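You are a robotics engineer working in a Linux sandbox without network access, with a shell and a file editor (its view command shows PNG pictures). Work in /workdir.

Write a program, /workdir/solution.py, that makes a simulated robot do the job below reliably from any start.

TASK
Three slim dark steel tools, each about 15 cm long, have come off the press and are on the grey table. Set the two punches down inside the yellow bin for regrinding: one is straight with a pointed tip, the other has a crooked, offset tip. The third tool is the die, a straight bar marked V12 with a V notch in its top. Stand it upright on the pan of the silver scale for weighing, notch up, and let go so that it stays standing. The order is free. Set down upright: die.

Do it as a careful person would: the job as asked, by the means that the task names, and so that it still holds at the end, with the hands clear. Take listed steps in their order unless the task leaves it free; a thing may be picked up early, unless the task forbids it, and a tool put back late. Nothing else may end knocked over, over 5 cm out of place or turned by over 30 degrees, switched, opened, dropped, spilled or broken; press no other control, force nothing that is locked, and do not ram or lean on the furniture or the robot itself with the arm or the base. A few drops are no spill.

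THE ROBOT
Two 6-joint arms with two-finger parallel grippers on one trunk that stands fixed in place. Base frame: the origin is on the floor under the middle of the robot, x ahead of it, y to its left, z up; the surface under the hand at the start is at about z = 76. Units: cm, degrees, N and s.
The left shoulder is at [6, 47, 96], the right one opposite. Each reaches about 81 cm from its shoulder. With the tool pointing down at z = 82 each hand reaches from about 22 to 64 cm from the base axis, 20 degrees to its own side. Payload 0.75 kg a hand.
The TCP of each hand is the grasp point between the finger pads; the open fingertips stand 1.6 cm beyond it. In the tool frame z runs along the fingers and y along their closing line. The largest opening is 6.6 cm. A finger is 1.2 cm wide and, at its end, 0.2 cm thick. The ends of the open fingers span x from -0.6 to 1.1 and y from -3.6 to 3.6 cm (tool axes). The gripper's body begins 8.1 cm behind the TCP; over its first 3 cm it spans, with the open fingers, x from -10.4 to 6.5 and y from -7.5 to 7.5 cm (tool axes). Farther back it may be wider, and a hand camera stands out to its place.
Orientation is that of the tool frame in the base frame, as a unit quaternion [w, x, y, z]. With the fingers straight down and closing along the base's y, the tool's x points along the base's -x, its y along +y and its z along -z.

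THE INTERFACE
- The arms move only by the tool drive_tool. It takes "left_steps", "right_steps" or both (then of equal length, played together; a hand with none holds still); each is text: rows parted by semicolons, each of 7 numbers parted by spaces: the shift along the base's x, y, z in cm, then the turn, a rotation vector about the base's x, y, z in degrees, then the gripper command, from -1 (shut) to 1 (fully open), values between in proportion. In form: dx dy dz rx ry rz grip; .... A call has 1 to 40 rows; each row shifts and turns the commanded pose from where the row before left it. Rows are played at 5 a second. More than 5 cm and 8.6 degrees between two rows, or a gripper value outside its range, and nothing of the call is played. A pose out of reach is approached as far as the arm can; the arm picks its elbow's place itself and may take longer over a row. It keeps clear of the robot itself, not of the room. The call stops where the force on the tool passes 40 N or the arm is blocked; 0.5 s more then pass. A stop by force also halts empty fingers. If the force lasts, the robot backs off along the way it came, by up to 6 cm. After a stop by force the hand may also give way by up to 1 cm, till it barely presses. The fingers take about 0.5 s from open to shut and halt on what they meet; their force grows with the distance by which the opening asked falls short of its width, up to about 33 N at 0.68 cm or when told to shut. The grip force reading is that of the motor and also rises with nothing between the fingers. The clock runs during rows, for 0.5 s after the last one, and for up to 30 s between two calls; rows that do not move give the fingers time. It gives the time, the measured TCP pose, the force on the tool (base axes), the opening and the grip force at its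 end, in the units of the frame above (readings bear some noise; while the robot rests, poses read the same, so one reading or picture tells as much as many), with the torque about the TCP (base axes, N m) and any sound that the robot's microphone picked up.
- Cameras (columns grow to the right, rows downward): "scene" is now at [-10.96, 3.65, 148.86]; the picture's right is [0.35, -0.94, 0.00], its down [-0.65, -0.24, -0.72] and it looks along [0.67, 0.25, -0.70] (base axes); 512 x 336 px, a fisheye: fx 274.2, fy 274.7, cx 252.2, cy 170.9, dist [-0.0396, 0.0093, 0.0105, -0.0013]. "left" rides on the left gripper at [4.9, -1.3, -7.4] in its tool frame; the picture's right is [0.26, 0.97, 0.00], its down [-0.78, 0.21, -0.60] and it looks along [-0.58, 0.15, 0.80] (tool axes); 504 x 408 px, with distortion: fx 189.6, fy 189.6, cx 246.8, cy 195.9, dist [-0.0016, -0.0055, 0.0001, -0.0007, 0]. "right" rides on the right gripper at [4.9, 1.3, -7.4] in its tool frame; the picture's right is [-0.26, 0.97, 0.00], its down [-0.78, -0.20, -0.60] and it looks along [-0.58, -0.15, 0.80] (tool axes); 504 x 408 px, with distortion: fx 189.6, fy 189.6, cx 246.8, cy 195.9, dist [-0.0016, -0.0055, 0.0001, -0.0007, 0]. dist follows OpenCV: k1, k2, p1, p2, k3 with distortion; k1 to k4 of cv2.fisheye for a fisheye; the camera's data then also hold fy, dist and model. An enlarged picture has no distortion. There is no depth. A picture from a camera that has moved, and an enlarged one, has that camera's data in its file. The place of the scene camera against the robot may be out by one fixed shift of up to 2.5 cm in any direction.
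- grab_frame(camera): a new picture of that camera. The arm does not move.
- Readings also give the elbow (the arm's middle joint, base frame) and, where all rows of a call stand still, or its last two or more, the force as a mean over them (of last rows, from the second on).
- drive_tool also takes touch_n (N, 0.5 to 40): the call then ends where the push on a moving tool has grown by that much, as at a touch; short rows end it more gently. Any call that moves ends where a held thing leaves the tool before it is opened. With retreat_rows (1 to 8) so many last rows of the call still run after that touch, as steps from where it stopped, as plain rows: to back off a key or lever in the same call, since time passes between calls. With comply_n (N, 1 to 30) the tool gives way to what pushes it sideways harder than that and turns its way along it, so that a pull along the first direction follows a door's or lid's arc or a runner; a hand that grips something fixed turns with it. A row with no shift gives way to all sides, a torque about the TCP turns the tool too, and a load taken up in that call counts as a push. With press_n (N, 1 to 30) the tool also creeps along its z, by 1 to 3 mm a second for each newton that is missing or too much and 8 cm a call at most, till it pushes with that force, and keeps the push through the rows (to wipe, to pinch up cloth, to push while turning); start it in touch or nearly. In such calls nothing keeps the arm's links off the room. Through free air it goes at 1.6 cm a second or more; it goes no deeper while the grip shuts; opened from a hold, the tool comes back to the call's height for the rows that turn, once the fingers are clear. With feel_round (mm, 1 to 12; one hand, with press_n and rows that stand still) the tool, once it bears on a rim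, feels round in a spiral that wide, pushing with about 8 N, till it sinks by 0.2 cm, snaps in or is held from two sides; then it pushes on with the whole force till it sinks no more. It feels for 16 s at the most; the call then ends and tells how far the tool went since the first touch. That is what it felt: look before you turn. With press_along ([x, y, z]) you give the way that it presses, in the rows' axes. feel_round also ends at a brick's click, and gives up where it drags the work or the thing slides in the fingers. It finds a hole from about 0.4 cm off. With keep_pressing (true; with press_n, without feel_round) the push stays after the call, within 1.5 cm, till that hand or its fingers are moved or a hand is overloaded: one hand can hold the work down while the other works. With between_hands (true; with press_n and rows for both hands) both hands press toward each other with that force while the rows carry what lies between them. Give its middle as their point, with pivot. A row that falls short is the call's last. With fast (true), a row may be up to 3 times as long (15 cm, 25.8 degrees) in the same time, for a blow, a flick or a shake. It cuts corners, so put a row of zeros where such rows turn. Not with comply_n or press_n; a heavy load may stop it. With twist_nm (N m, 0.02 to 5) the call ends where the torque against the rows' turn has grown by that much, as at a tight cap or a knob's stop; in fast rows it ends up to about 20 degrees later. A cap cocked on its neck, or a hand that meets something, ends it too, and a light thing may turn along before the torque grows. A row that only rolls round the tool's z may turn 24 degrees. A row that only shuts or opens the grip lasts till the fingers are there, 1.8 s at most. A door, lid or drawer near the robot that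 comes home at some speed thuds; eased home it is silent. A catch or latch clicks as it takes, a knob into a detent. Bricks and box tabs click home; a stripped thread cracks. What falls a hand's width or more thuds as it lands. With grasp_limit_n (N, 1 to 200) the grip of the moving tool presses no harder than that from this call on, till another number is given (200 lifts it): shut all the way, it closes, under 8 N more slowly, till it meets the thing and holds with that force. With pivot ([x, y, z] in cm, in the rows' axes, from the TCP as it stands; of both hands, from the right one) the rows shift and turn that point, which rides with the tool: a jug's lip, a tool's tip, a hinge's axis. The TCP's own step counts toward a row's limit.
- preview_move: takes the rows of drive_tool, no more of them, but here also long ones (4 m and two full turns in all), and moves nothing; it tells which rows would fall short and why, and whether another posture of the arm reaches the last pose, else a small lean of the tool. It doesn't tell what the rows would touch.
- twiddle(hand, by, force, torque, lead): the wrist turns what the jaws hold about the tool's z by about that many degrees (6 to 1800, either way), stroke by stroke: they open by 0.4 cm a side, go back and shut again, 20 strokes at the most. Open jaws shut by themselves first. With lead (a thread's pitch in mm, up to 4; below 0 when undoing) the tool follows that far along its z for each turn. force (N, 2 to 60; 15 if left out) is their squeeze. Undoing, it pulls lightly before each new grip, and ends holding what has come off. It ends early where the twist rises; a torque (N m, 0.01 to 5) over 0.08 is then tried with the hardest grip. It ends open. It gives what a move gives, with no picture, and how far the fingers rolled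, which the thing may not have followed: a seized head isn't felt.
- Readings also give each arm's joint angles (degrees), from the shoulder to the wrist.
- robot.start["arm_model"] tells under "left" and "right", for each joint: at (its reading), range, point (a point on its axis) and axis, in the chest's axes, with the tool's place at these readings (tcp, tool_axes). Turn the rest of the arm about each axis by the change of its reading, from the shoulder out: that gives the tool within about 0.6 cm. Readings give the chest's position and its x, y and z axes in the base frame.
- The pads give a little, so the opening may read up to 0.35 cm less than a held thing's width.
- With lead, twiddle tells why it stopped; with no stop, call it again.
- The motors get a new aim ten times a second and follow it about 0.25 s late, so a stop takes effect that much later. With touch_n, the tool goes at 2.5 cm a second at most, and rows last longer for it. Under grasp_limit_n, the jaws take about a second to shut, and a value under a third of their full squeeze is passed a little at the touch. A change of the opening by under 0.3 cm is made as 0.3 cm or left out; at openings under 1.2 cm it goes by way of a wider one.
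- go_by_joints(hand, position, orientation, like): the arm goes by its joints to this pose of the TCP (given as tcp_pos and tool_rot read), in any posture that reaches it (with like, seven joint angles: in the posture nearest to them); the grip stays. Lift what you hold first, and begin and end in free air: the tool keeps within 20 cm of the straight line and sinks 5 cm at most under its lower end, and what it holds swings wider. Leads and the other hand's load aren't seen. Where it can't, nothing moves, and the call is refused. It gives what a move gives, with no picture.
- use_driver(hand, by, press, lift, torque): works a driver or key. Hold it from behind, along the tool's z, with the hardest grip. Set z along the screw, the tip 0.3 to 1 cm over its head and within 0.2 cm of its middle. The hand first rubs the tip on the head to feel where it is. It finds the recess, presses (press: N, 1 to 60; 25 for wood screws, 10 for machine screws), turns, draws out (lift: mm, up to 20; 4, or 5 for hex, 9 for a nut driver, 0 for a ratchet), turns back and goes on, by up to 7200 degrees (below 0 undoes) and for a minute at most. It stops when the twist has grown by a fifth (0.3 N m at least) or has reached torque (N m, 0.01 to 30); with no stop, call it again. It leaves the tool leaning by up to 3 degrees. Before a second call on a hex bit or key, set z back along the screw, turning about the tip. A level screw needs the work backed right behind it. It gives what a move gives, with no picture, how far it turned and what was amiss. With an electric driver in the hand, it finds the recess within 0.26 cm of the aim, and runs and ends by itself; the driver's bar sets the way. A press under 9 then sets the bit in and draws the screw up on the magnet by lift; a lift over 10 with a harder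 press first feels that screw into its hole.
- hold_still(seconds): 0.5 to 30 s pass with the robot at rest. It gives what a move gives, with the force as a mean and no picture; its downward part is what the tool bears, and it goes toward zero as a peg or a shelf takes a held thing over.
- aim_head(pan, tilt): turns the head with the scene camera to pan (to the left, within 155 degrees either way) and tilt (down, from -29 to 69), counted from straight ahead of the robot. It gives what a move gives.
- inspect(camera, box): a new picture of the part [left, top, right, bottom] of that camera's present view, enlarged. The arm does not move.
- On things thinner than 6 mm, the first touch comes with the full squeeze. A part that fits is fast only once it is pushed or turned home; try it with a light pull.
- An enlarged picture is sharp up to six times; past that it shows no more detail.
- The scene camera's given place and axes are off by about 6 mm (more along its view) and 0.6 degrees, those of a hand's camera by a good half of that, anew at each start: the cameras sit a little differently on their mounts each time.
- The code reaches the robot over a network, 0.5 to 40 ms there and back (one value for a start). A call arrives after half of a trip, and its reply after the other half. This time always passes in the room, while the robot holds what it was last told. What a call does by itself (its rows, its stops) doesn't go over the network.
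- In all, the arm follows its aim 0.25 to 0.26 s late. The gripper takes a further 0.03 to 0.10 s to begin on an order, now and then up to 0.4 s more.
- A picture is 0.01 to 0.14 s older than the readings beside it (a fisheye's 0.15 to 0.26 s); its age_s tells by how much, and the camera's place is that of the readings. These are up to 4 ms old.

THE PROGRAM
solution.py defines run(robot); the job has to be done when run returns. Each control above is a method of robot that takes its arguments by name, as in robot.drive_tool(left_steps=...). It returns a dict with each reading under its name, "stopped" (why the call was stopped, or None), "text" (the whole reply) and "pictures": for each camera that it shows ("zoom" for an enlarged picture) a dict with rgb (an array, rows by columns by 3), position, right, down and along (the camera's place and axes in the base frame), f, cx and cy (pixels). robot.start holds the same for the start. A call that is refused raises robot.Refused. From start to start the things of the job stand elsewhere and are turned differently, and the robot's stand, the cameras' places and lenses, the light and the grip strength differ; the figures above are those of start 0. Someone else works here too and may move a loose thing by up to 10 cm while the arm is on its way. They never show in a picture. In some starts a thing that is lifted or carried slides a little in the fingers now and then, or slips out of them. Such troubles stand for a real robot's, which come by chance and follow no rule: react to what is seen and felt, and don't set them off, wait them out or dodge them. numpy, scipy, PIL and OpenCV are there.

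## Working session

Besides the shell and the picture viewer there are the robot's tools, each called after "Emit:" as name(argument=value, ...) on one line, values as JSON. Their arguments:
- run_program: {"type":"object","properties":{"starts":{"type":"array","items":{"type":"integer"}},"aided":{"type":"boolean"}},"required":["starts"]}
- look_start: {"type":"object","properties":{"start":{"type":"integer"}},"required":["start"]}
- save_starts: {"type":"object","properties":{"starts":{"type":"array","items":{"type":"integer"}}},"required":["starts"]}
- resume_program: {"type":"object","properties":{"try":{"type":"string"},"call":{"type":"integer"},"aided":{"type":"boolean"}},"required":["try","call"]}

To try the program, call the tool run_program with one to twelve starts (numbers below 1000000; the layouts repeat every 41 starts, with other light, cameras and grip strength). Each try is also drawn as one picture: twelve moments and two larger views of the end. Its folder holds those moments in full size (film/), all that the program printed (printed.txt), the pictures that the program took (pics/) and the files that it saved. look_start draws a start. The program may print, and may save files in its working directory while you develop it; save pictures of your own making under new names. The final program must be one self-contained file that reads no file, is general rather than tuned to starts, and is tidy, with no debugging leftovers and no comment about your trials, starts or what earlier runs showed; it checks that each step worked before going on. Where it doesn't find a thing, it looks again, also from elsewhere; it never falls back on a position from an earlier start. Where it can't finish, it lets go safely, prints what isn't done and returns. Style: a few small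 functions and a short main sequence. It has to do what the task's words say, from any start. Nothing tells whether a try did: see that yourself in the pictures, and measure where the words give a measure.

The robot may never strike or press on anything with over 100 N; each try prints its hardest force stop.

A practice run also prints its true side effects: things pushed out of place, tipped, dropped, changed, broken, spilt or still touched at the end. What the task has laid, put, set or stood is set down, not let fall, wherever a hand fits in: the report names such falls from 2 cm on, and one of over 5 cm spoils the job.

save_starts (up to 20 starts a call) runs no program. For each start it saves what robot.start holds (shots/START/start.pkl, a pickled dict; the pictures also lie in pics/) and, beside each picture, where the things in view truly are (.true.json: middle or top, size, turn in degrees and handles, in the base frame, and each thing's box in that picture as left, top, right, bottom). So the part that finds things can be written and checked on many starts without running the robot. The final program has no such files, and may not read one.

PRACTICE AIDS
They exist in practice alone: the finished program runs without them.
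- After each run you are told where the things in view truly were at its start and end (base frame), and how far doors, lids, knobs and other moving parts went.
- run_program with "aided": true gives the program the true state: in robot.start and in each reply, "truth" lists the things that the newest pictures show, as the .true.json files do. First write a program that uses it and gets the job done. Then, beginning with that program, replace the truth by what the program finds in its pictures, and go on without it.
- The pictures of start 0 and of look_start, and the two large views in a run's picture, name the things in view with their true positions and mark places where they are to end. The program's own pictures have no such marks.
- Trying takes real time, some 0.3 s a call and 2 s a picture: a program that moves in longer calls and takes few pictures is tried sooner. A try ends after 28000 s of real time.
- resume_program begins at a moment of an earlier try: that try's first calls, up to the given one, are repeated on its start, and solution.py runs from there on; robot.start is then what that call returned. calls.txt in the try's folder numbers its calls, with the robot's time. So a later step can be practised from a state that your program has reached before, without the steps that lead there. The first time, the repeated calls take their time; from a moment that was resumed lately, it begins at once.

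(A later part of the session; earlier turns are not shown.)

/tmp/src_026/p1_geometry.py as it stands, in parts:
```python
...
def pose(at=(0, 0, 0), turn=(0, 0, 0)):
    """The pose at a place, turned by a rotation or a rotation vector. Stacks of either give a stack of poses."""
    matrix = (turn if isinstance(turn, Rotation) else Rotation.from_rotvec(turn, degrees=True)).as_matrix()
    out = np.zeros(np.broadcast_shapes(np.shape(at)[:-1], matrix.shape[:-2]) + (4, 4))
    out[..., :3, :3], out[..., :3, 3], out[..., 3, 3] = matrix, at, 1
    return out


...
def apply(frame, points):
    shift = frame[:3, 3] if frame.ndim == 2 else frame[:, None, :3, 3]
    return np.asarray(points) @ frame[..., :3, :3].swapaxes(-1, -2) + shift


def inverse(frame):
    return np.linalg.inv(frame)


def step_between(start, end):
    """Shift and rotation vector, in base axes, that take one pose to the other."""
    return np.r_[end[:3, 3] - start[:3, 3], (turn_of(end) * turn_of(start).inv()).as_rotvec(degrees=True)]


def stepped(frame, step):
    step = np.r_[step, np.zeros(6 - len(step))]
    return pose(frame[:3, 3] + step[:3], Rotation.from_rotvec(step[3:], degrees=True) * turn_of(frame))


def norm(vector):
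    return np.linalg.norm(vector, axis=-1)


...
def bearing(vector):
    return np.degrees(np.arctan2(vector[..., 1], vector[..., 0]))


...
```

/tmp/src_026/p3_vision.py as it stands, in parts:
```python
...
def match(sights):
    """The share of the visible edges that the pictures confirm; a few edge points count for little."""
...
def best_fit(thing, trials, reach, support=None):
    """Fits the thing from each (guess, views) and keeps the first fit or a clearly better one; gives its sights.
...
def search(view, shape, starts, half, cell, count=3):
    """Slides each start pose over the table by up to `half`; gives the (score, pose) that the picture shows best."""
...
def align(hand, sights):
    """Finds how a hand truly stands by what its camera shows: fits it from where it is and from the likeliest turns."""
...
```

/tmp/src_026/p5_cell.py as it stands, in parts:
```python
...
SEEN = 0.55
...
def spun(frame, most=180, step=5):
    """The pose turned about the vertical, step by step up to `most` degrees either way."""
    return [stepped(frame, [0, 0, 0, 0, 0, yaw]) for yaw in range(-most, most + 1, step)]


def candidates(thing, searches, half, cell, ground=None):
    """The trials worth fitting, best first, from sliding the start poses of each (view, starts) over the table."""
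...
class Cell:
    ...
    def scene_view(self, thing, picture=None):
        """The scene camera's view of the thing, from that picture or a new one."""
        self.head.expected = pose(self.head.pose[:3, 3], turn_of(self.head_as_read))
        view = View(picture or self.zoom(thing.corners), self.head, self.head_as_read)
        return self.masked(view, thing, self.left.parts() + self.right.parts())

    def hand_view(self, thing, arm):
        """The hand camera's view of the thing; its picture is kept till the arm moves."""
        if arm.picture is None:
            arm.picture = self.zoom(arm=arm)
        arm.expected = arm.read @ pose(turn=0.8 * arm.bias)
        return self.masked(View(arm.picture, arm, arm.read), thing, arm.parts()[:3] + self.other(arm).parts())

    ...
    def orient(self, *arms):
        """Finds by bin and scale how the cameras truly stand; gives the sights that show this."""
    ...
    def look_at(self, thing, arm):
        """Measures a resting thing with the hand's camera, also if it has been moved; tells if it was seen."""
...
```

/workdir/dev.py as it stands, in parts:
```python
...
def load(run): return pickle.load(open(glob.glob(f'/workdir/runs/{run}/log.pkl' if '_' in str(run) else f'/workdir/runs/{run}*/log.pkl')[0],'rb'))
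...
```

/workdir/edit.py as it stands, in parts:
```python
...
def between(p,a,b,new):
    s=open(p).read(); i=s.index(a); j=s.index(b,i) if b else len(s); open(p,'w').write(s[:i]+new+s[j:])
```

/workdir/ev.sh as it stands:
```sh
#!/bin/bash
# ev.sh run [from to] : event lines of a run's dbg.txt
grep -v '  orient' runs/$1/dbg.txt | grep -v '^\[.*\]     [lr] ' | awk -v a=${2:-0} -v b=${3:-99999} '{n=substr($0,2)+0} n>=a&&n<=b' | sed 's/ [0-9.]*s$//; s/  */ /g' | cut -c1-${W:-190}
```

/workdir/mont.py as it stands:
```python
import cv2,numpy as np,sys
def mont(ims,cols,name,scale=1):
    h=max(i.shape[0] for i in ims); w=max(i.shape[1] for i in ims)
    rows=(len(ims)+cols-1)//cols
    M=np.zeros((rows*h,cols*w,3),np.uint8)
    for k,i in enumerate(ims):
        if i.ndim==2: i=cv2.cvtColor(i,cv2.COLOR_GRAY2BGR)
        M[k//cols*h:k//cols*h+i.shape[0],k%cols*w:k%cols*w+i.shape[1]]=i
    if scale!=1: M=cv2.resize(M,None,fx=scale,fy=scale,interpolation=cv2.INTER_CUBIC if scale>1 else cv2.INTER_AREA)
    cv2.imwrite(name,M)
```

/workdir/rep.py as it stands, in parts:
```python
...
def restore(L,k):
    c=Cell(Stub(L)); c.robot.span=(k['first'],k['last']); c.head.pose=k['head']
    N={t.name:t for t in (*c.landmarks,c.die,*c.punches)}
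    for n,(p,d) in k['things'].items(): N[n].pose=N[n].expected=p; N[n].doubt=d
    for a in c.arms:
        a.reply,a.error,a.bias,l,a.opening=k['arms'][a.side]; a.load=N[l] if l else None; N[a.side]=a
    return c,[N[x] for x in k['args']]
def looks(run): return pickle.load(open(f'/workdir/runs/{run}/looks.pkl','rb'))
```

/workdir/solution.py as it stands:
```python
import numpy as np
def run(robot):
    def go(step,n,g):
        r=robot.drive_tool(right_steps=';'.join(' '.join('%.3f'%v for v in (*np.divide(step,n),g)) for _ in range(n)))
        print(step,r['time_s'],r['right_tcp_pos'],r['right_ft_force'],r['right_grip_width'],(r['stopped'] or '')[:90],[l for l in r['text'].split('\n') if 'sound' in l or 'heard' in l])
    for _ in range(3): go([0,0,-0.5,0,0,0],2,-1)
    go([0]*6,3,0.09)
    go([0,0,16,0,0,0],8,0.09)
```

```bash
cd /workdir; ./ev.sh 026_start152 0 45; ls runs/026_start152 | head -20; cat runs/026_start152/printed.txt | head -20 | cut -c1-200; python3 - <<'E'
import cv2,numpy as np
a=cv2.imread('runs/026_start152/o038_look_at.jpg');b=cv2.imread('runs/026_start152/o043_look_at.jpg')
print(a.shape,b.shape)
cv2.imwrite('v/a.png',np.hstack([a[:,:1024],b[:,:512]]))
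E
```

```text
[ 0 0.0] drops {}
[ 12 10.2] search_for True 0.80 bin at [35. 7.9 76. ] az -24 lean 90.0 low 76.00 | TRUE None yaw None tilt None low 0
[ 13 10.2] search_for True 0.83 scale at [ 63.2 -15.8 76. ] az 0 lean 90.0 low 77.30 | TRUE None yaw None tilt None low 0
[ 27 10.2] search_for True 0.78 die at [ 45. -12.2 83.5] az 76 lean 0.0 low 76.00 ax [-0. 0.] | TRUE None yaw None tilt None low 0
[ 29 10.2] search_for True 0.64 straight punch at [35.8 30.9 76.8] az 90 lean 90.0 low 76.00 | TRUE None yaw None tilt None low 0
[ 31 10.2] search_for True 0.62 offset punch at [ 31.4 -14.4 76.7] az -90 lean 90.0 low 76.00 | TRUE None yaw None tilt None low 0
[ 31 10.2] >> pick right die 
[ 38 42.4] look_at True 0.66 [0.66, 0.11] die at [ 46.2 -10.5 83.5] az 70 lean 0.0 low 76.00 ax [-0. 0.] | TRUE None yaw None tilt None low 0 [-0.1 0.1 -0. -0.1 1.6 0.1]
[ 43 46.1] look_at True 0.70 [0.7] die at [ 46.7 -10.1 83.5] az 72 lean 0.0 low 76.00 ax [-0. 0.] | TRUE None yaw None tilt None low 0 [-0. 0. -0.5 0.7 1. 0.1]
calls.txt
dbg.txt
film
film.png
log.pkl
looks.pkl
o027_orient.jpg
o029_orient.jpg
o031_orient.jpg
o038_look_at.jpg
o043_look_at.jpg
o057_look_at_load.jpg
o063_look_at_load.jpg
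o069_look_at_load.jpg
o096_look_at_load.jpg
o107_look_at_load.jpg
o113_look_at_load.jpg
o141_orient.jpg
o148_look_at.jpg
o153_look_at.jpg
the right arm was stopped on its way
the right arm was stopped on its way
the right arm was stopped on its way
the right arm was stopped on its way
the right arm was stopped on its way
the right arm was stopped on its way
the right arm was stopped on its way
the right arm was stopped on its way
the straight punch is not where it was
(512, 1024, 3) (512, 512, 3)
```

View /workdir/v/a.png

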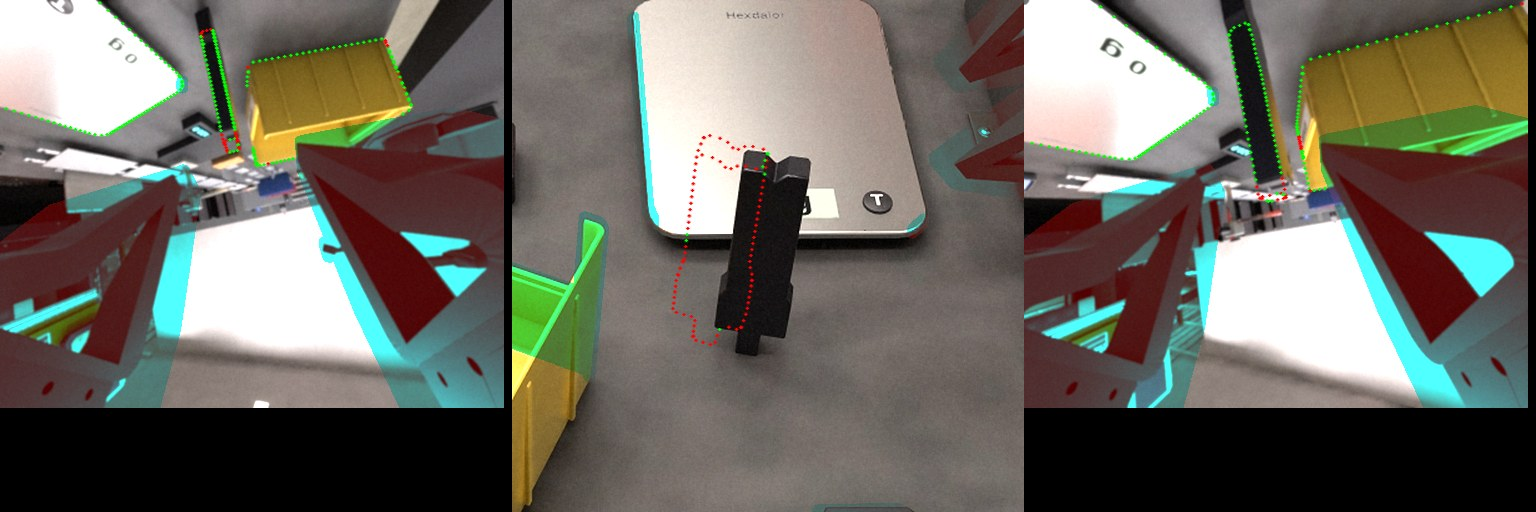

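```bash
cd /workdir; cat dev.py | head -30; cat edit.py; python3 - <<'E'
from edit import *
between('src/p5_cell.py','    def look_at(self, thing, arm):','    def look_at_load',
'''    def look_at(self, thing, arm):
        """Measures a resting thing from that hand and from afar, also if it has been moved; tells if it was seen."""
        support, known = self.orient(arm), thing.pose
        from_afar, half, enough = [self.scene_view(thing)], 3, SEEN - 0.17
        if match(best_fit(thing, [(known, from_afar)], 8)) < SEEN:
            thing.pose, from_afar, half, enough = known, [], 11, SEEN - 0.05
        views = [self.hand_view(thing, arm), *from_afar]
        guesses = [guess for guess, _ in candidates(thing, [(views[0], spun(thing.pose, 60))], half, 0.4)]
        if match(best_fit(thing, [(guess, views) for guess in [thing.pose, *guesses]], 14, support)[:1]) < enough:
            thing.pose = None
        return thing.pose is not None

''')
E
sed -n '/def look_at(/,/def look_at_load/p' src/p5_cell.py
```

```text
import glob,pickle,json,time
for _f in sorted(glob.glob('/workdir/src/p*.py')): exec(compile(open(_f).read(),_f,'exec'))
from mont import mont
np.set_printoptions(precision=2,suppress=True,linewidth=170)
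def load(run): return pickle.load(open(glob.glob(f'/workdir/runs/{run}/log.pkl' if '_' in str(run) else f'/workdir/runs/{run}*/log.pkl')[0],'rb'))
def read_pose(o,h):
    q=o[h+'_tool_rot']; return pose(o[h+'_tcp_pos'],Rotation.from_quat([*q[1:],q[0]]))
def undist(p):
    if p.get('dist') is None: return p
    K=np.array([[p['f'],0,p['cx']],[0,p['fy'],p['cy']],[0,0,1]])
    return dict(p,rgb=cv2.undistort(p['rgb'],K,np.array(p['dist'],float)))
def show(view,things,gain=1.6,s=1):
    im=np.clip(view.rgb[...,::-1]*gain,0,255).astype(np.uint8); im[view.hidden>0,2]=90
    im=cv2.resize(im,None,fx=s,fy=s,interpolation=cv2.INTER_CUBIC)
    for t in things:
        P,N,off,cl=edge_offsets(view,t,4.)
        for q,o,c in zip((view.pixels(P)+.5)*s-.5,off,cl):
            cv2.circle(im,tuple(np.int32(q*16)),14,(0,255,0) if c>.4 and abs(o)<1.5 else (0,0,255),-1,cv2.LINE_AA,4)
    return im
def true_pose(t):
    n=t['name']; c=t.get('centre')
    if n=='straight punch': return STRAIGHT,pose([*c[:2],76.75],[0,0,90])
    if n=='offset punch': return OFFSET,pose([*c[:2],76.75],[0,0,-90])
    if n=='bending die': return DIE,pose(c,[0,0,t['yaw']])@pose(turn=[0,-90,0])
    if n=='parts bin': return BIN,pose([*c[:2],76],[0,0,t['yaw']-90])
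    if n=='parts scale pan': return SCALE,pose([t['top'][0]-1.8,t['top'][1],76])
def sub(p,pairs):
    s=open(p).read()
    for a,b in pairs:
        assert s.count(a)==1,(p,a,s.count(a))
        s=s.replace(a,b)
    open(p,'w').write(s)
def between(p,a,b,new):
    s=open(p).read(); i=s.index(a); j=s.index(b,i) if b else len(s); open(p,'w').write(s[:i]+new+s[j:])
    def look_at(self, thing, arm):
        """Measures a resting thing from that hand and from afar, also if it has been moved; tells if it was seen."""
        support, known = self.orient(arm), thing.pose
        from_afar, half, enough = [self.scene_view(thing)], 3, SEEN - 0.17
        if match(best_fit(thing, [(known, from_afar)], 8)) < SEEN:
            thing.pose, from_afar, half, enough = known, [], 11, SEEN - 0.05
        views = [self.hand_view(thing, arm), *from_afar]
        guesses = [guess for guess, _ in candidates(thing, [(views[0], spun(thing.pose, 60))], half, 0.4)]
        if match(best_fit(thing, [(guess, views) for guess in [thing.pose, *guesses]], 14, support)[:1]) < enough:
            thing.pose = None
        return thing.pose is not None

    def look_at_load(self, arm, *helpers):
```

```bash
cd /workdir; export OMP_NUM_THREADS=1 OPENBLAS_NUM_THREADS=1; cat > t45.py <<'E'
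import sys,re,os
from rep import *
_b=best_fit; last={}
def best_fit(*a):
    S=_b(*a); last['S']=S; return S
import dev; dev.best_fit=best_fit
runs=sorted(r for r in os.listdir('runs') if r[:3] in ('023','024','025','026'))[int(sys.argv[1])::2]
for run in runs:
    L=load(run); old={}
    for l in open(f'runs/{run}/dbg.txt'):
        m=re.match(r'\[\s*(\d+) .*?\] look_at (True|False) (\S+) \[(.*?)\] (.*?) (at \[(.*?)\] az (\S+)|none)',l)
        if m: old[int(m[1])]=(m[2],m[4],m[7] and np.array(m[7].split(),float),m[8])
    for k in looks(run):
        if k['name']!='look_at': continue
        c,a=restore(L,k); before=a[0].pose; r=c.look_at(*a); t=a[0]; o=old.get(k['last'])
        new=None if not r else t.pose[:3,3]
        d=norm(new-o[2]) if r and o[2] is not None else (0 if not r and o[2] is None else 99)
        print(run,k['last'],t.name[:4],'D %.1f'%d,'old',o[1],o[2],o[3],'new',[round(float(match([s])),2) for s in last['S']] if r else None,new,r and round(bearing(t.pose[:3,1 if t.stands else 0])),'known',before[:3,3],flush=True)
E
(python3 t45.py 0 > /tmp/l0.txt 2>&1 &) ; timeout 570 python3 t45.py 1 > /tmp/l1.txt 2>&1; sleep 5; wc -l /tmp/l?.txt; cat /tmp/l?.txt | awk '$5>=0.4' | sed 's/  */ /g' | cut -c1-200 | head -50
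```

```text
  211 /tmp/l0.txt
  233 /tmp/l1.txt
  444 total
023_start84 38 die D 2.8 old 0.57, 0.15 [ 37.8 -18.1 83.5] 135 new [0.51, 0.76] [ 39.65 -20.18 83.5 ] 138 known [ 40.32 -20.63 83.5 ]
023_start88 165 offs D 0.5 old 0.72, 0.39 [ 32.2 -19.6 76.7] -90 new [0.38, 0.78] [ 32.12 -19.12 76.75] -89 known [ 31.56 -18.61 76.75]
026_start102 103 stra D 99.0 old 0.71, 0.07 [38. 30.4 76.7] 89 new None None False known [36.51 30.66 76.75]
023_start85 39 die D 1.5 old 0.74, 0.09 [ 39.7 -23. 83.5] 100 new [0.56, 0.7] [ 39.35 -24.42 83.5 ] 104 known [ 38.86 -23.94 83.5 ]
023_start85 145 offs D 99.0 old 0.62, 0.25 [ 31.4 -12. 76.8] -90 new None None False known [ 31.56 -13.65 76.75]
024_start99 108 stra D 1.1 old 0.72, 0.48 [41.2 31.4 76.7] 90 new [0.45, 0.77] [41.17 30.27 76.75] 90 known [41.13 31.06 76.75]
025_start117 97 stra D 0.4 old 0.63, 0.48 [36.3 31. 76.7] 90 new [0.54, 0.8] [36.24 30.58 76.75] 90 known [36.19 30.37 76.75]
026_start152 38 die D 2.2 old 0.66, 0.11 [ 46.2 -10.5 83.5] 70 new [0.55, 0.81] [ 45.22 -12.44 83.5 ] 75 known [ 44.96 -12.23 83.5 ]
026_start152 289 die D 99.0 old 0.57, 0.1 [ 46.9 -17.8 76.8] -120 new None None False known [ 47.28 -20.11 76.75]
```

```bash
cd /workdir; ./ev.sh 026_start102 95 125; ./ev.sh 023_start85 138 160; ./ev.sh 026_start152 270 305;  python3 - <<'E'
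import cv2,numpy as np
ims=[cv2.imread('runs/'+p)[:,:1024] for p in ('026_start102/o103_look_at.jpg','023_start85/o145_look_at.jpg','026_start152/o289_look_at.jpg')]
cv2.imwrite('v/a.png',np.vstack(ims))
E
```

```text
[ 96 92.3] search_for True 0.78 die at [ 63.5 -15.5 85.3] az -152 lean 0.0 low 77.80 ax [-0. 0.] | TRUE None yaw None tilt None low 0
[ 96 92.3] >> pick left straight punch 
[103 111.5] look_at True 0.71 [0.71, 0.07] straight punch at [38. 30.4 76.7] az 89 lean 90.0 low 76.00 | TRUE None yaw None tilt None low 0 [ 0.1 0.1 0.3 -1.2 0.3 -2.8]
[108 114.8] look_at True 0.75 [0.75] straight punch at [36.9 30.3 76.7] az 88 lean 90.0 low 76.00 | TRUE None yaw None tilt None low 0 [ 0.1 0. 0.3 -0.6 3.8 -2.3]
[114 121.3] look_at True 0.69 [0.69] straight punch at [36.7 30.3 76.7] az 88 lean 90.0 low 76.00 | TRUE None yaw None tilt None low 0 [ 0. 0. 0.3 -0.1 5. -1.9]
[116 125.6] >> lay_in_bin left
[122 136.1] look_at_load 0.51 0.44 [0.35, 0.6] straight punch at [ 33.2 5. 100.7] az -4 lean 54.0 low 95.47 | TRUE None yaw None tilt None low 0 [ 0. -0. 0.1 1.8 1.4 -3.1]
[145 202.2] look_at True 0.62 [0.62, 0.25] offset punch at [ 31.4 -12. 76.8] az -90 lean 90.0 low 76.00 | TRUE None yaw None tilt None low 0 [-0.1 -0.1 -0.4 2.6 2. 3. ]
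[150 205.5] look_at True 0.64 [0.64] offset punch at [ 31.7 -12.7 76.8] az -90 lean 90.0 low 76.00 | TRUE None yaw None tilt None low 0 [-0. 0.1 0. 0.9 -0.3 2.5]
[156 212.0] look_at True 0.64 [0.64] offset punch at [ 31.6 -13.2 76.8] az -92 lean 90.0 low 76.00 | TRUE None yaw None tilt None low 0 [ 0. 0. -0.3 -1.1 0.9 2.2]
[158 216.9] >> lay_in_bin right
[282 393.3] search_for True 0.73 die at [ 47.3 -20.1 76.7] az -118 lean 90.0 low 76.00 | TRUE None yaw None tilt None low 0
[282 393.3] >> pick right die 
[289 422.5] look_at True 0.57 [0.57, 0.1] die at [ 46.9 -17.8 76.8] az -120 lean 90.0 low 76.00 | TRUE None yaw None tilt None low 0 [-0.1 -0. 0.4 1.9 -0.9 -2.7]
[294 425.6] look_at True 0.66 [0.66] die at [ 46.6 -18.2 76.8] az -119 lean 90.0 low 76.00 | TRUE None yaw None tilt None low 0 [-0.1 -0.1 -0.1 2.6 0.5 -2.5]
[301 433.1] look_at True 0.63 [0.63] die at [ 46.7 -18.4 76.8] az -118 lean 90.0 low 76.00 | TRUE None yaw None tilt None low 0 [-0. 0. -0.2 0.8 0.7 -2. ]
```

View /workdir/v/a.png

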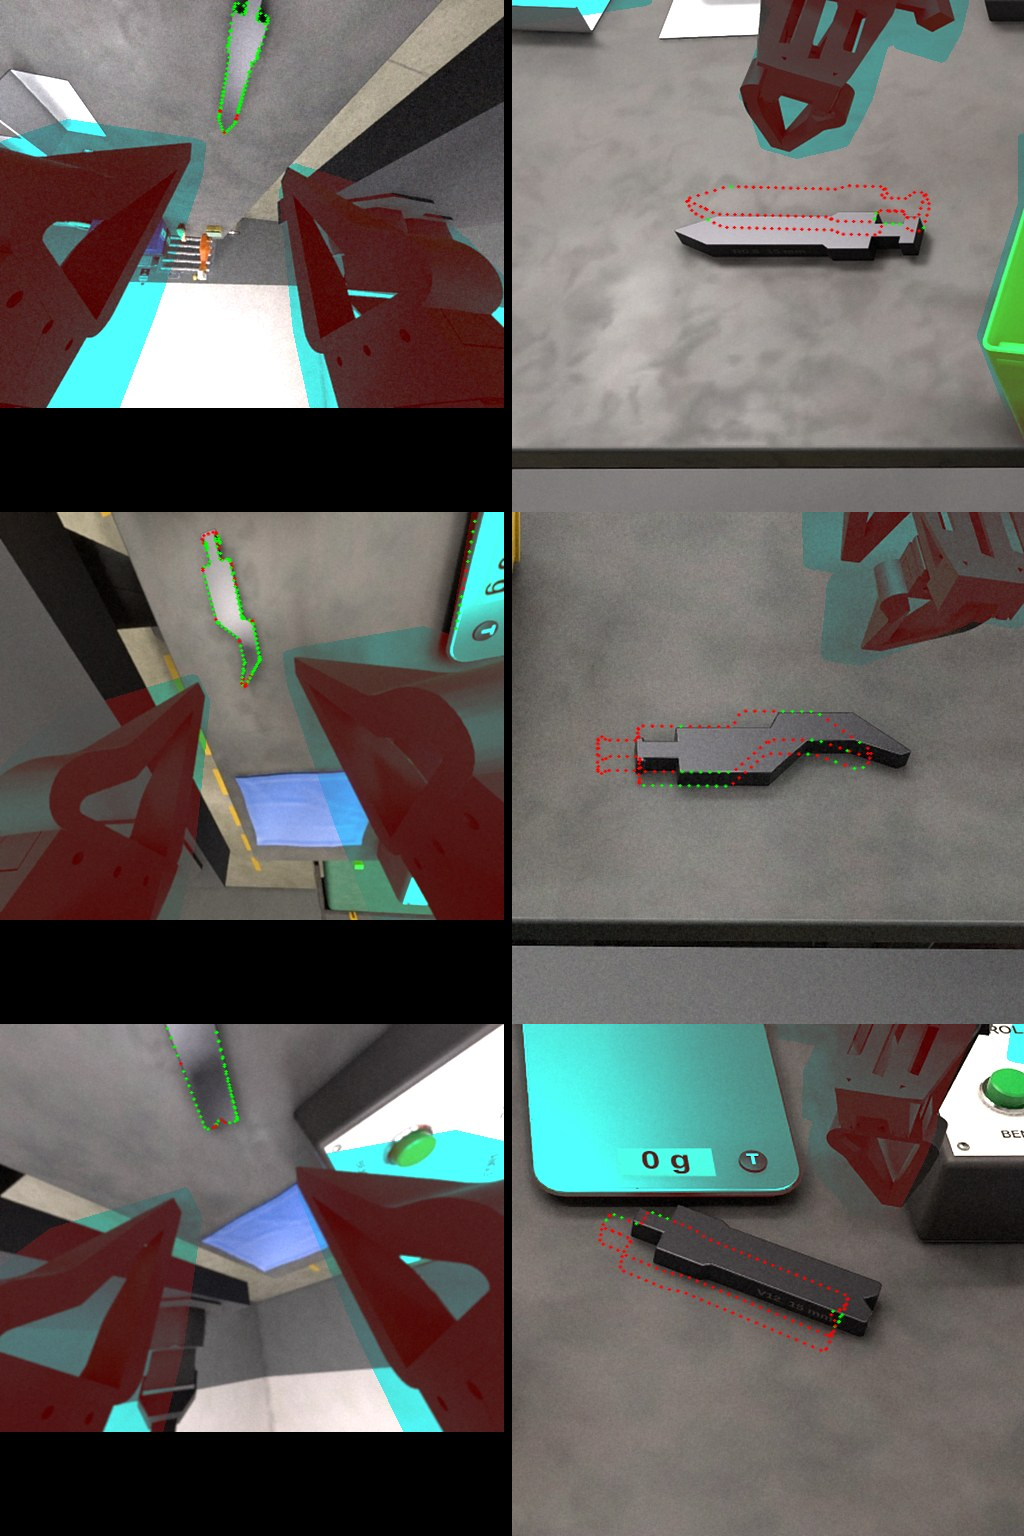

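```bash
cd /workdir; export OMP_NUM_THREADS=1 OPENBLAS_NUM_THREADS=1; python3 - <<'E'
from edit import *
between('src/p5_cell.py','    def look_at(self, thing, arm):','    def look_at_load',
'''    def look_at(self, thing, arm):
        """Measures a resting thing from that hand and from afar, also if it has been moved; tells if it was seen."""
        support, known = self.orient(arm), thing.pose
        from_afar = best_fit(thing, [(known, [self.scene_view(thing)])], 8)
        if match(from_afar) > SEEN:
            sights, enough = [(self.hand_view(thing, arm), thing)], SEEN - 0.17
            align(arm, sights + [sight for sight in support if sight[0].carrier is arm])
            fit(sights + from_afar + support, 14)
        else:
            thing.pose, view, enough = known, self.hand_view(thing, arm), SEEN - 0.05
            moved = candidates(thing, [(view, spun(known, 60))], 11, 0.4)
            sights = best_fit(thing, [(known, [view]), *moved], 14, support)
        if match(sights) < enough:
            thing.pose = None
        return thing.pose is not None

''')
E
cat > t45.py <<'E'
import sys,re,os
from rep import *
import dev
_f=fit; last={}
def fit(S,*a):
    _f(S,*a); last['S']=S
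dev.fit=fit
runs=sorted(r for r in os.listdir('runs') if r[:3] in ('023','024','025','026'))[int(sys.argv[1])::2]
for run in runs:
    L=load(run); old={}
    for l in open(f'runs/{run}/dbg.txt'):
        m=re.match(r'\[\s*(\d+) .*?\] look_at (True|False) (\S+) \[(.*?)\] (.*?) (at \[(.*?)\] az (\S+)|none).*(\[.*?\])',l)
        if m: old[int(m[1])]=(m[2],m[4],m[7] and np.array(m[7].split(),float),m[8],np.array(m[9][1:-1].split(),float))
    for k in looks(run):
        if k['name']!='look_at': continue
        o=old.get(k['last'])
        if o[2] is not None and ',' not in o[1]: continue
        c,a=restore(L,k); before=a[0].pose; r=c.look_at(*a); t=a[0]; arm=a[1]
        new=None if not r else t.pose[:3,3]
        rel=99
        if r and o[2] is not None:
            oldrel=apply(inverse(stepped(arm.read,o[4])),o[2]); rel=norm(oldrel-apply(inverse(arm.pose),new))
        d=norm(new-o[2]) if r and o[2] is not None else (0 if not r and o[2] is None else 99)
        print(run,k['last'],t.name[:4],'D %.1f rel %.1f'%(d,rel),'old',o[1],o[2],o[3],'new',[round(float(match([s])),2) for s in last['S'] if s[1] is t] if r else None,new,r and round(bearing(t.pose[:3,1 if t.stands else 0])),'known',np.round(before[:2,3],1),np.round(step_between(arm.read,arm.pose),1),flush=True)
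E
(python3 t45.py 0 > /tmp/l0.txt 2>&1 &) ; timeout 570 python3 t45.py 1 > /tmp/l1.txt 2>&1; sleep 15; wc -l /tmp/l?.txt; cat /tmp/l?.txt | awk '$5>=0.5||$7>=0.5' | sed 's/  */ /g' | cut -c1-200 | head -50
```

```text
  170 /tmp/l0.txt
  189 /tmp/l1.txt
  359 total
023_start84 38 die D 2.8 rel 2.5 old 0.57, 0.15 [ 37.8 -18.1 83.5] 135 new [0.51, 0.76] [ 39.65 -20.18 83.5 ] 138 known [ 40.3 -20.6] [ 0.1 -0.1 1. 3. 2.2 -4.7]
026_start102 103 stra D 0.9 rel 0.0 old 0.71, 0.07 [38. 30.4 76.7] 89 new [0.71, 0.84] [37.14 30.46 76.75] 90 known [36.5 30.7] [-0.4 0.1 0.4 -1.1 1.4 -1.4]
023_start85 39 die D 0.6 rel 0.1 old 0.74, 0.09 [ 39.7 -23. 83.5] 100 new [0.74, 0.7] [ 39.43 -23.57 83.5 ] 104 known [ 38.9 -23.9] [-0.4 -0.3 0. 2.9 4.4 3.8]
023_start85 145 offs D 1.2 rel 0.0 old 0.62, 0.25 [ 31.4 -12. 76.8] -90 new [0.61, 0.8] [ 31.3 -13.2 76.75] -90 known [ 31.6 -13.6] [-0. -0.6 -0.3 -0. 2.8 3.8]
024_start103 327 offs D 0.5 rel 0.1 old 0.67, 0.76 [ 35. -14.7 76.8] -90 new [0.66, 0.76] [ 34.93 -15.15 76.75] -90 known [ 35.4 -15.3] [ 0.2 -0. 0.2 -1.4 0.5 3.6]
024_start99 114 stra D 0.4 rel 0.6 old 0.59, 0.73 [41.2 30.9 76.7] 90 new [0.75, 0.73] [41.24 31.32 76.75] 90 known [41.2 31.4] [-0. -0.4 0.1 0.3 0.8 -2.1]
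025_start109 107 stra D 0.0 rel 99.0 old None None new None None False known [36.1 25.8] [-0.1 -0.1 0.1 2.2 2.2 -0.2]
026_start152 38 die D 2.2 rel 2.3 old 0.66, 0.11 [ 46.2 -10.5 83.5] 70 new [0.55, 0.81] [ 45.22 -12.44 83.5 ] 75 known [ 45. -12.2] [-0.1 0.1 -0.1 0.4 1.6 0.3]
026_start152 153 stra D 0.0 rel 99.0 old None None new None None False known [35.9 31.2] [ 0. -0.1 0.1 0.5 1.3 0.1]
026_start152 289 die D 1.3 rel 0.8 old 0.57, 0.1 [ 46.9 -17.8 76.8] -120 new [0.49, 0.83] [ 46.77 -19.11 76.75] -118 known [ 47.3 -20.1] [ 0.3 -0.5 0.4 1. -1.3 -0.8]
```

```bash
cd /workdir; python3 - <<'E'
import re,numpy as np
R=[]
for l in open('/tmp/l0.txt').readlines()+open('/tmp/l1.txt').readlines():
    m=re.search(r'old ([\d.]+), ([\d.]+) .*new \[([\d.]+), ([\d.]+)\]',l)
    if m: R.append((*map(float,m.groups()),l))
    else: print('??',l[:150].strip())
A=np.array([r[:4] for r in R]); print(len(A),A.mean(0),A.min(0))
for r in sorted(R,key=lambda r:r[2]-r[0])[:6]+sorted(R,key=lambda r:r[2])[:5]: print(re.sub(' +',' ',r[4])[:190].strip())
E
./ev.sh 025_start109 98 135;  ./ev.sh 026_start152 140 185
```

```text
?? 025_start109 107 stra D 0.0 rel 99.0 old  None None new None None False known [36.1 25.8] [-0.1 -0.1  0.1  2.2  2.2 -0.2]
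?? 026_start152 153 stra D 0.0 rel 99.0 old  None None new None None False known [35.9 31.2] [ 0.  -0.1  0.1  0.5  1.3  0.1]
357 [0.70843137 0.7412605  0.7064986  0.75773109] [0.47 0.07 0.47 0.5 ]
025_start116 43 die D 0.1 rel 0.1 old 0.81, 0.49 [ 46.5 -13.1 83.5] -60 new [0.65, 0.57] [ 46.46 -13.15 83.5 ] -58 known [ 46.6 -13.3] [ 0.1 -0.1 0.3 0. 0. -1.3]
025_start116 38 die D 0.1 rel 0.1 old 0.66, 0.65 [ 46.6 -13.3 83.5] -56 new [0.53, 0.74] [ 46.5 -13.35 83.5 ] -54 known [ 47.1 -14.1] [ 0.2 -0.2 0.3 -0. 0.1 -1.2]
026_start152 38 die D 2.2 rel 2.3 old 0.66, 0.11 [ 46.2 -10.5 83.5] 70 new [0.55, 0.81] [ 45.22 -12.44 83.5 ] 75 known [ 45. -12.2] [-0.1 0.1 -0.1 0.4 1.6 0.3]
026_start152 289 die D 1.3 rel 0.8 old 0.57, 0.1 [ 46.9 -17.8 76.8] -120 new [0.49, 0.83] [ 46.77 -19.11 76.75] -118 known [ 47.3 -20.1] [ 0.3 -0.5 0.4 1. -1.3 -0.8]
023_start84 38 die D 2.8 rel 2.5 old 0.57, 0.15 [ 37.8 -18.1 83.5] 135 new [0.51, 0.76] [ 39.65 -20.18 83.5 ] 138 known [ 40.3 -20.6] [ 0.1 -0.1 1. 3. 2.2 -4.7]
025_start117 97 stra D 0.2 rel 0.3 old 0.63, 0.48 [36.3 31. 76.7] 90 new [0.58, 0.8] [36.1 30.96 76.75] 90 known [36.2 30.4] [-0.2 -0.2 0.1 4.6 -0.5 -4.3]
024_start103 71 die D 0.1 rel 0.1 old 0.47, 0.81 [ 49.5 -13.4 76.7] 94 new [0.47, 0.81] [ 49.48 -13.44 76.75] 94 known [ 49.6 -13.5] [-0. -0.1 -0.4 -3.5 -1.3 3. ]
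024_start98 43 die D 0.0 rel 0.1 old 0.48, 0.74 [ 39.8 -33. 83.5] 148 new [0.48, 0.74] [ 39.79 -32.96 83.5 ] 148 known [ 39.9 -33.1] [ 0.1 -0.1 0.6 -0.1 0.7 -1.1]
026_start152 289 die D 1.3 rel 0.8 old 0.57, 0.1 [ 46.9 -17.8 76.8] -120 new [0.49, 0.83] [ 46.77 -19.11 76.75] -118 known [ 47.3 -20.1] [ 0.3 -0.5 0.4 1. -1.3 -0.8]
023_start84 38 die D 2.8 rel 2.5 old 0.57, 0.15 [ 37.8 -18.1 83.5] 135 new [0.51, 0.76] [ 39.65 -20.18 83.5 ] 138 known [ 40.3 -20.6] [ 0.1 -0.1 1. 3. 2.2 -4.7]
024_start105 148 offs D 0.1 rel 0.1 old 0.52, 0.78 [ 31.7 -14.1 76.7] -90 new [0.52, 0.78] [ 31.74 -14.08 76.75] -90 known [ 31.8 -13.8] [-0.1 -0. 0.3 1.1 -0.9 2.7]
[102 115.2] look_at True 0.65 [0.65, 0.77] straight punch at [36.1 25.8 76.7] az 91 lean 90.0 low 76.00 | TRUE None yaw None tilt None low 0 [-0.5 -0.3 -0.2 3.6 2.1 0.5]
[107 118.8] look_at False 0.21 [] straight punch none [-0.1 -0.1 0.1 2.2 2.2 -0.2]
[107 118.8] !! TROUBLE the straight punch is not where it was
[107 118.8] >> punch_in_bin straight punch
[112 126.7] look_in_bin 0.0 shown 1.00
[128 137.8] search_for True 0.72 straight punch at [43. 24.5 76.7] az 90 lean 90.0 low 76.00 | TRUE None yaw None tilt None low 0
[128 137.8] >> pick left straight punch 
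[135 159.4] look_at True 0.67 [0.67, 0.71] straight punch at [43.7 25.3 76.7] az 90 lean 90.0 low 76.00 | TRUE None yaw None tilt None low 0 [-0.3 -0.1 -0.1 2.1 1.8 1.1]
[141 198.6] search_for True 0.73 die at [ 47.1 -19.9 76.7] az -118 lean 90.0 low 76.00 | TRUE None yaw None tilt None low 0
[141 198.6] >> pick left straight punch 
[148 225.6] look_at True 0.71 [0.71, 0.81] straight punch at [35.9 31.2 76.7] az 90 lean 90.0 low 76.00 | TRUE None yaw None tilt None low 0 [-0.1 -0.2 0.3 0.8 1.5 0.6]
[153 229.0] look_at False 0.20 [] straight punch none [ 0. -0.1 0.1 0.5 1.3 0.1]
[153 229.0] !! TROUBLE the straight punch is not where it was
[153 229.0] >> punch_in_bin straight punch
[158 237.6] look_in_bin 0.0 shown 1.00
[174 247.5] search_for True 0.72 straight punch at [40.9 39. 76.7] az 88 lean 90.0 low 76.00 | TRUE None yaw None tilt None low 0
[174 247.5] >> pick left straight punch 
[181 268.6] look_at True 0.62 [0.62, 0.77] straight punch at [40.7 39. 76.7] az 88 lean 90.0 low 76.00 | TRUE None yaw None tilt None low 0 [-0. -0. 0.4 -0. 1. 0.5]
```

```bash
cd /workdir; for r in runs/02[3456]_*; do n=$(grep -c 'STOP.*limit' $r/dbg.txt); [ $n -gt 0 ] && echo "$r $n"; done; grep -h -B1 'STOP.*limit' runs/02[3456]_*/dbg.txt | grep -v '^--' | grep -c STOP;  for r in runs/02[3456]_*; do [ $r != runs/026_start152 ] && grep -H 'STOP.*limit' $r/dbg.txt | sed 's/  */ /g' | cut -c6-170; done | head -30; echo; grep -v '  orient' runs/026_start152/dbg.txt | awk '{n=substr($0,2)+0} n>=100&&n<=130' | sed 's/  */ /g' | cut -c1-170 | head -40
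```

```text
runs/024_start100 1
runs/024_start102 2
runs/024_start103 1
runs/024_start95 1
runs/025_start108 1
runs/025_start111 1
runs/026_start152 28
35
024_start100/dbg.txt:[169 248.5] r 9 d [ -0.5 -2.8 -12.5 -3.8 7.1 -6.8] at [35.3 11.6 95.2] q [ 62. 23. 42. 130.] F [-10. -17. -6.] w 1.77 33.4 STOP stopped in row 4
024_start102/dbg.txt:[191 280.2] r 7 d [ 0.3 0. -3.2 -1.9 0.7 0.5] at [37. 8.4 85.8] q [ 64. 6. 42. -104.] F [2. 4. 3.] w 1.76 30.3 STOP stopped in row 7 (right hand
024_start102/dbg.txt:[197 286.3] r 21 d [-0.8 0.6 -7.7 -1.5 1.9 3.3] at [37. 9.1 86.2] q [ 64. 9. 40. -107.] F [ 1. -0. 3.] w 1.76 31.5 STOP stopped in row 14 (right
024_start103/dbg.txt:[211 299.1] l 4 d [-0.3 0.2 -1.6 1.4 1.2 -0.1] at [40.6 5.4 89.1] q [ 62. 1. 75. -57.] F [-8. 10. -3.] w 2.27 32.4 STOP stopped in row 4 (left h
024_start95/dbg.txt:[215 331.0] r 14 d [ -1.4 -6.6 -10. -3.6 4.2 -3.3] at [41.4 7.5 96.6] q [ 61. 22. 45. 133.] F [-15. -20. -7.] w 1.77 26.2 STOP stopped in row 4 (
025_start108/dbg.txt:[ 50 51.7] r 30 d [19.1 -3.2 4.8 4.1 0.2 74.9] at [44.6 -7.6 91.1] q [ 57. -46. 85. 99.] F [ -9. -18. -4.] w 1.47 32.9 STOP stopped in row 3 (ri
025_start111/dbg.txt:[242 349.3] r 5 d [-0. -0.4 -2.1 -1.3 0.8 0.8] at [33.7 7.9 84.6] q [65. 24. 49. 48.] F [5. 7. 3.] w 1.75 33.2 STOP stopped in row 5 (right hand

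[107 150.4] look_at_load 0.84 0.81 [0.74, 0.79, 0.72] die at [ 61.3 -15.7 89.7] az 33 lean 9.1 low 82.15 ax [-7.1 -5.6] | TRUE None yaw None tilt None low 0 [ 0.1 -0.1 -0
[108 157.5] r 18 d [-2.3 -1.8 -3.5 -5.6 7.2 0. ] at [ 60.4 -15.6 91.1] q [ 37. 5. 75. -10.] F [32. 17. 4.] w 1.1 33.2 
[113 157.5] look_at_load 0.82 0.77 [0.71, 0.75, 0.73] die at [ 58.4 -17.7 85.2] az 33 lean 5.1 low 77.69 ax [-4.1 -3. ] | TRUE None yaw None tilt None low 0 [ 0.1 -0.2 -0
[113 157.5] >> swing_plumb right
[114 160.8] r 31 d [-18.8 -9.2 2.2 10.5 -21.5 -34.1] at [ 60.2 -15.7 91.5] q [ 64. 7. 47. -14.] F [7. 4. 2.] w 1.1 33.3 STOP stopped in row 5 (right hand): the force on t
[115 163.3] r 40 d [-18. -10.3 11.9 6.1 -9. -36. ] at [ 60. -15.8 91.5] q [ 64. 7. 48. -14.] F [8. 5. 2.] w 1.1 32.9 STOP stopped in row 10 (right hand): the force on the
[116 166.2] r 40 d [ -6.8 -3.9 11.9 3.5 -3.1 -13.7] at [ 59.9 -15.9 91.5] q [ 64. 7. 48. -14.] F [3. 2. 1.] w 1.1 33.4 STOP stopped in row 11 (right hand): the force on t
[116 166.2] !! TROUBLE the right arm was stopped on its way
[116 166.2] !! TROUBLE the right arm was stopped on its way
[116 166.2] >> stand_on_pan right
[116 166.2] >> swing_plumb right
[117 168.0] r 30 d [-18.3 -9. 1.8 6.2 -10.1 -34.3] at [ 59.8 -15.9 91.5] q [ 64. 7. 49. -14.] F [10. 5. 3.] w 1.1 32.6 STOP stopped in row 7 (right hand): the force on th
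[118 170.6] r 40 d [-17.6 -10.1 12. 6.2 -10.4 -36.2] at [ 59.5 -16. 91.5] q [ 65. 7. 50. -14.] F [ 1. 1. -2.] w 1.1 32.8 STOP stopped in row 10 (right hand): the force on
[119 174.8] r 40 d [ -6.9 -4. 11.9 3.7 -3.8 -14.5] at [ 59.6 -16.1 92.8] q [ 64. 7. 51. -14.] F [5. 3. 0.] w 1.1 33.7 STOP stopped in row 18 (right hand): the force on th
[119 174.8] !! TROUBLE the right arm was stopped on its way
[119 174.8] !! TROUBLE the right arm was stopped on its way
[119 174.8] >> put_back right
[120 176.3] r 28 d [-13. 6. 0.2 11.8 -12.7 33.1] at [ 59.5 -16.2 92.2] q [ 65. 7. 50. -14.] F [4. 3. 0.] w 1.1 32.7 STOP stopped in row 5 (right hand): the force on the t
[121 178.9] r 40 d [-12.4 5.6 11.2 11.9 -12.9 32.1] at [ 59.4 -16.2 92.4] q [ 64. 8. 51. -14.] F [ 5. 2. -1.] w 1.1 32.7 STOP stopped in row 11 (right hand): the force on
[122 182.9] r 40 d [ -5.5 -3.2 11. 11.2 -12.6 19.4] at [ 59.3 -16.3 92.9] q [ 64. 8. 51. -14.] F [ 4. 3. -1.] w 1.1 32.6 STOP stopped in row 17 (right hand): the force on
[123 186.3] r 21 d [ 0. 0. -4.2 0. 0. 0. ] at [ 59.3 -16.2 91.7] q [ 67. 8. 48. -15.] F [-8. -5. -1.] w 1.1 33.5 STOP stopped in row 14 (right hand): the force on the too
[123 186.3] >> let_go right 
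[124 188.3] r 3 d [0. 0. 0. 0. 0. 0.] at [ 59.3 -16.2 91.7] q [ 67. 8. 48. -15.] F [2. 2. 1.] w 6.6 0.0 
[125 191.2] r 12 d [-3.9 -3.5 9.7 -0.1 -0. -0. ] at [ 55.8 -19.5 100.4] q [ 70. 8. 58. -15.] F [19. 10. 2.] w 6.6 0.1 
[125 191.2] >> die_on_pan die
[126 195.2] r 17 d [-25.9 -5.4 6. -16.6 20.6 7.2] at [ 29.9 -24.7 108. ] q [94. -1. 91. -3.] F [8. 7. 4.] w 6.6 0.2 
[127 198.6] l 14 d [-17.3 21.6 5.6 28.6 25.7 1.9] at [ 30.3 24.5 107.4] q [94. 0. 91. -4.] F [ 8. -9. 3.] w 6.6 0.0 
```

```bash
cd /workdir; cat runs/027_start152/printed.txt | cut -c1-220; cat runs/027_start152/solution.py | tail -30; cat runs/028_start152/printed.txt | cut -c1-220; cat runs/028_start152/solution.py | tail -30
```

```text
[0, 0, 11, 5.5, -10.4, 0] [62.34, -16.66, 91.71] [-2.2, -0.4, -2.8] [25.7, 39.3, 0.0, 65.3, 12.9, 41.3, -20.8] stopped in row 5 (right hand): the force on the tool passed 
[0, 0, 2.75, 0, 0, 0] [62.1, -16.75, 92.67] [-11.2, -4.9, -10.3] [25.6, 39.2, 0.0, 62.8, 12.2, 45.7, -19.7] 
[0, 0, 2.75, 0, 0, 0] [62.29, -16.75, 94.8] [-6.0, -3.0, -12.6] [25.6, 39.1, 0.0, 58.7, 11.3, 50.4, -18.4] 
[0, 0, 2.75, 0, 0, 0] [62.53, -16.62, 97.61] [-8.9, -5.0, -13.0] [25.6, 39.0, 0.0, 53.6, 10.6, 55.3, -17.3] 
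[0, 0, 2.75, 0, 0, 0] [62.66, -16.6, 101.57] [-18.8, -8.5, -13.2] [25.5, 38.7, 0.0, 46.7, 9.9, 61.4, -16.1] 
[0, 0, -11, 0, 0, 0] [62.54, -16.66, 92.21] [1.6, 0.6, 2.0] [25.6, 39.3, 0.0, 64.2, 12.5, 42.3, -20.3] 
[0, 0, 11, 2.5, -4.5, 0] [62.74, -16.43, 96.15] [25.8, 11.6, -19.9] [25.6, 39.1, 0.0, 56.7, 11.3, 50.9, -18.3] 
[-18, -9, 0, 0, 0, -35] [62.4, -16.59, 95.3] [-18.6, -8.6, -8.2] [25.8, 39.1, 0.0, 57.9, 10.4, 50.7, -17.3] stopped in row 2 (right hand): the force on the tool passed 
import numpy as np
def run(robot):
    def go(step,n):
        r=robot.drive_tool(right_steps=';'.join(' '.join('%.3f'%v for v in (*np.divide(step,n),-1)) for _ in range(n)))
        print(step,r['right_tcp_pos'],r['right_ft_force'],r['right_joint angles'],(r['stopped'] or '')[:60])
    go([0,0,11,5.5,-10.4,0],7)
    for i in range(4): go([0,0,2.75,0,0,0],2)
    go([0,0,-11,0,0,0],7)
    go([0,0,11,2.5,-4.5,0],7)
    go([-18,-9,0,0,0,-35],12)
[0, 0, 6, 0, 0, 0] 79.0 [62.48, -16.66, 95.87] [-10.0, -4.6, -11.5] [25.7, 39.1, 0.0, 56.7, 10.6, 52.1, -17.6] 
joints 80.0 [60.78, -17.66, 92.8] [-19.8, -10.0, -6.9] [25.5, 38.2, 0.0, 62.8, 10.7, 51.1, -18.3] stopped (right hand): the force on the tool passed its limit at 40 N (the readings are fro
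_torque: [0.21, -0.22, 0.0]
right_grip_width: 1.3
right_grip_force: 33.2
right_joint angles: [25.5, 38.2, 0.0, 62.8, 10.7, 51.1, -18.3]
right_elbow: [27.0, -37.0, 115.89]
chest position: [0.0, 0.01, 96.0]
chest axes: [[1.0, -0.0001, -0.0001], [0.0001, 1.0, 0.0], [0.0001, 0.0, 1.0]]
head pan, tilt: [-0.1, 46.0]
stops so far: 1, the hardest at 40 N
stopped (right hand): the force on the tool passed its limit at 40 N (the readings are from after the stop); the commanded pose is now the measured one
[9, 5, -4, 0, 0, 0] 82.5 [66.74, -14.33, 90.46] [-0.9, -0.7, -0.2] [25.9, 66.5, 0.0, 13.4, 8.7, 71.7, -13.9] stopped in row 4 (right hand): the held thing left the tool; the commanded pose is now the
[0, 0, -6, 0, 0, 0] 83.9 [66.24, -14.66, 82.5] [35.6, 16.4, -6.0] [25.9, 64.2, 0.0, 32.6, 9.6, 56.7, -16.4] 
[0, 0, 4, 0, 0, 0] 85.1 [66.56, -14.44, 87.7] [-13.0, -5.1, -3.7] [25.9, 62.9, 0.0, 25.6, 9.2, 63.8, -15.3] 
[0, 0, 0, 10, -18, 0] 86.8 [66.32, -14.28, 86.61] [23.8, 11.1, -7.3] [25.7, 48.3, 0.0, 64.4, 26.8, 21.9, -36.0] 
[-9, -5, 4, 0, 0, 0] 88.5 [57.85, -18.91, 91.65] [16.0, 6.6, -5.3] [25.1, 26.1, 0.0, 95.4, 45.3, 14.0, -55.6] 
import numpy as np
from scipy.spatial.transform import Rotation as R
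def run(robot):
    def show(t,r): print(t,r['time_s'],r['right_tcp_pos'],r['right_ft_force'],r['right_joint angles'],(r['stopped'] or '')[:90]); return r
    def go(step,n):
        return show(step,robot.drive_tool(right_steps=';'.join(' '.join('%.3f'%v for v in (*np.divide(step,n),-1)) for _ in range(n))))
    r=go([0,0,6,0,0,0],4)
    p=np.array(r['right_tcp_pos'])+[-9,-5,4]
    try: r=show('joints',robot.go_by_joints(hand='right',position=list(map(float,p)),orientation=r['right_tool_rot'],like=r['right_joint angles']))
    except robot.Refused as e: print(e)
    print(r['text'][-500:])
    go([9,5,-4,0,0,0],6)
    go([0,0,-6,0,0,0],4)
    go([0,0,4,0,0,0],3)
    go([0,0,0,10,-18,0],6)
    go([-9,-5,4,0,0,0],6)
```

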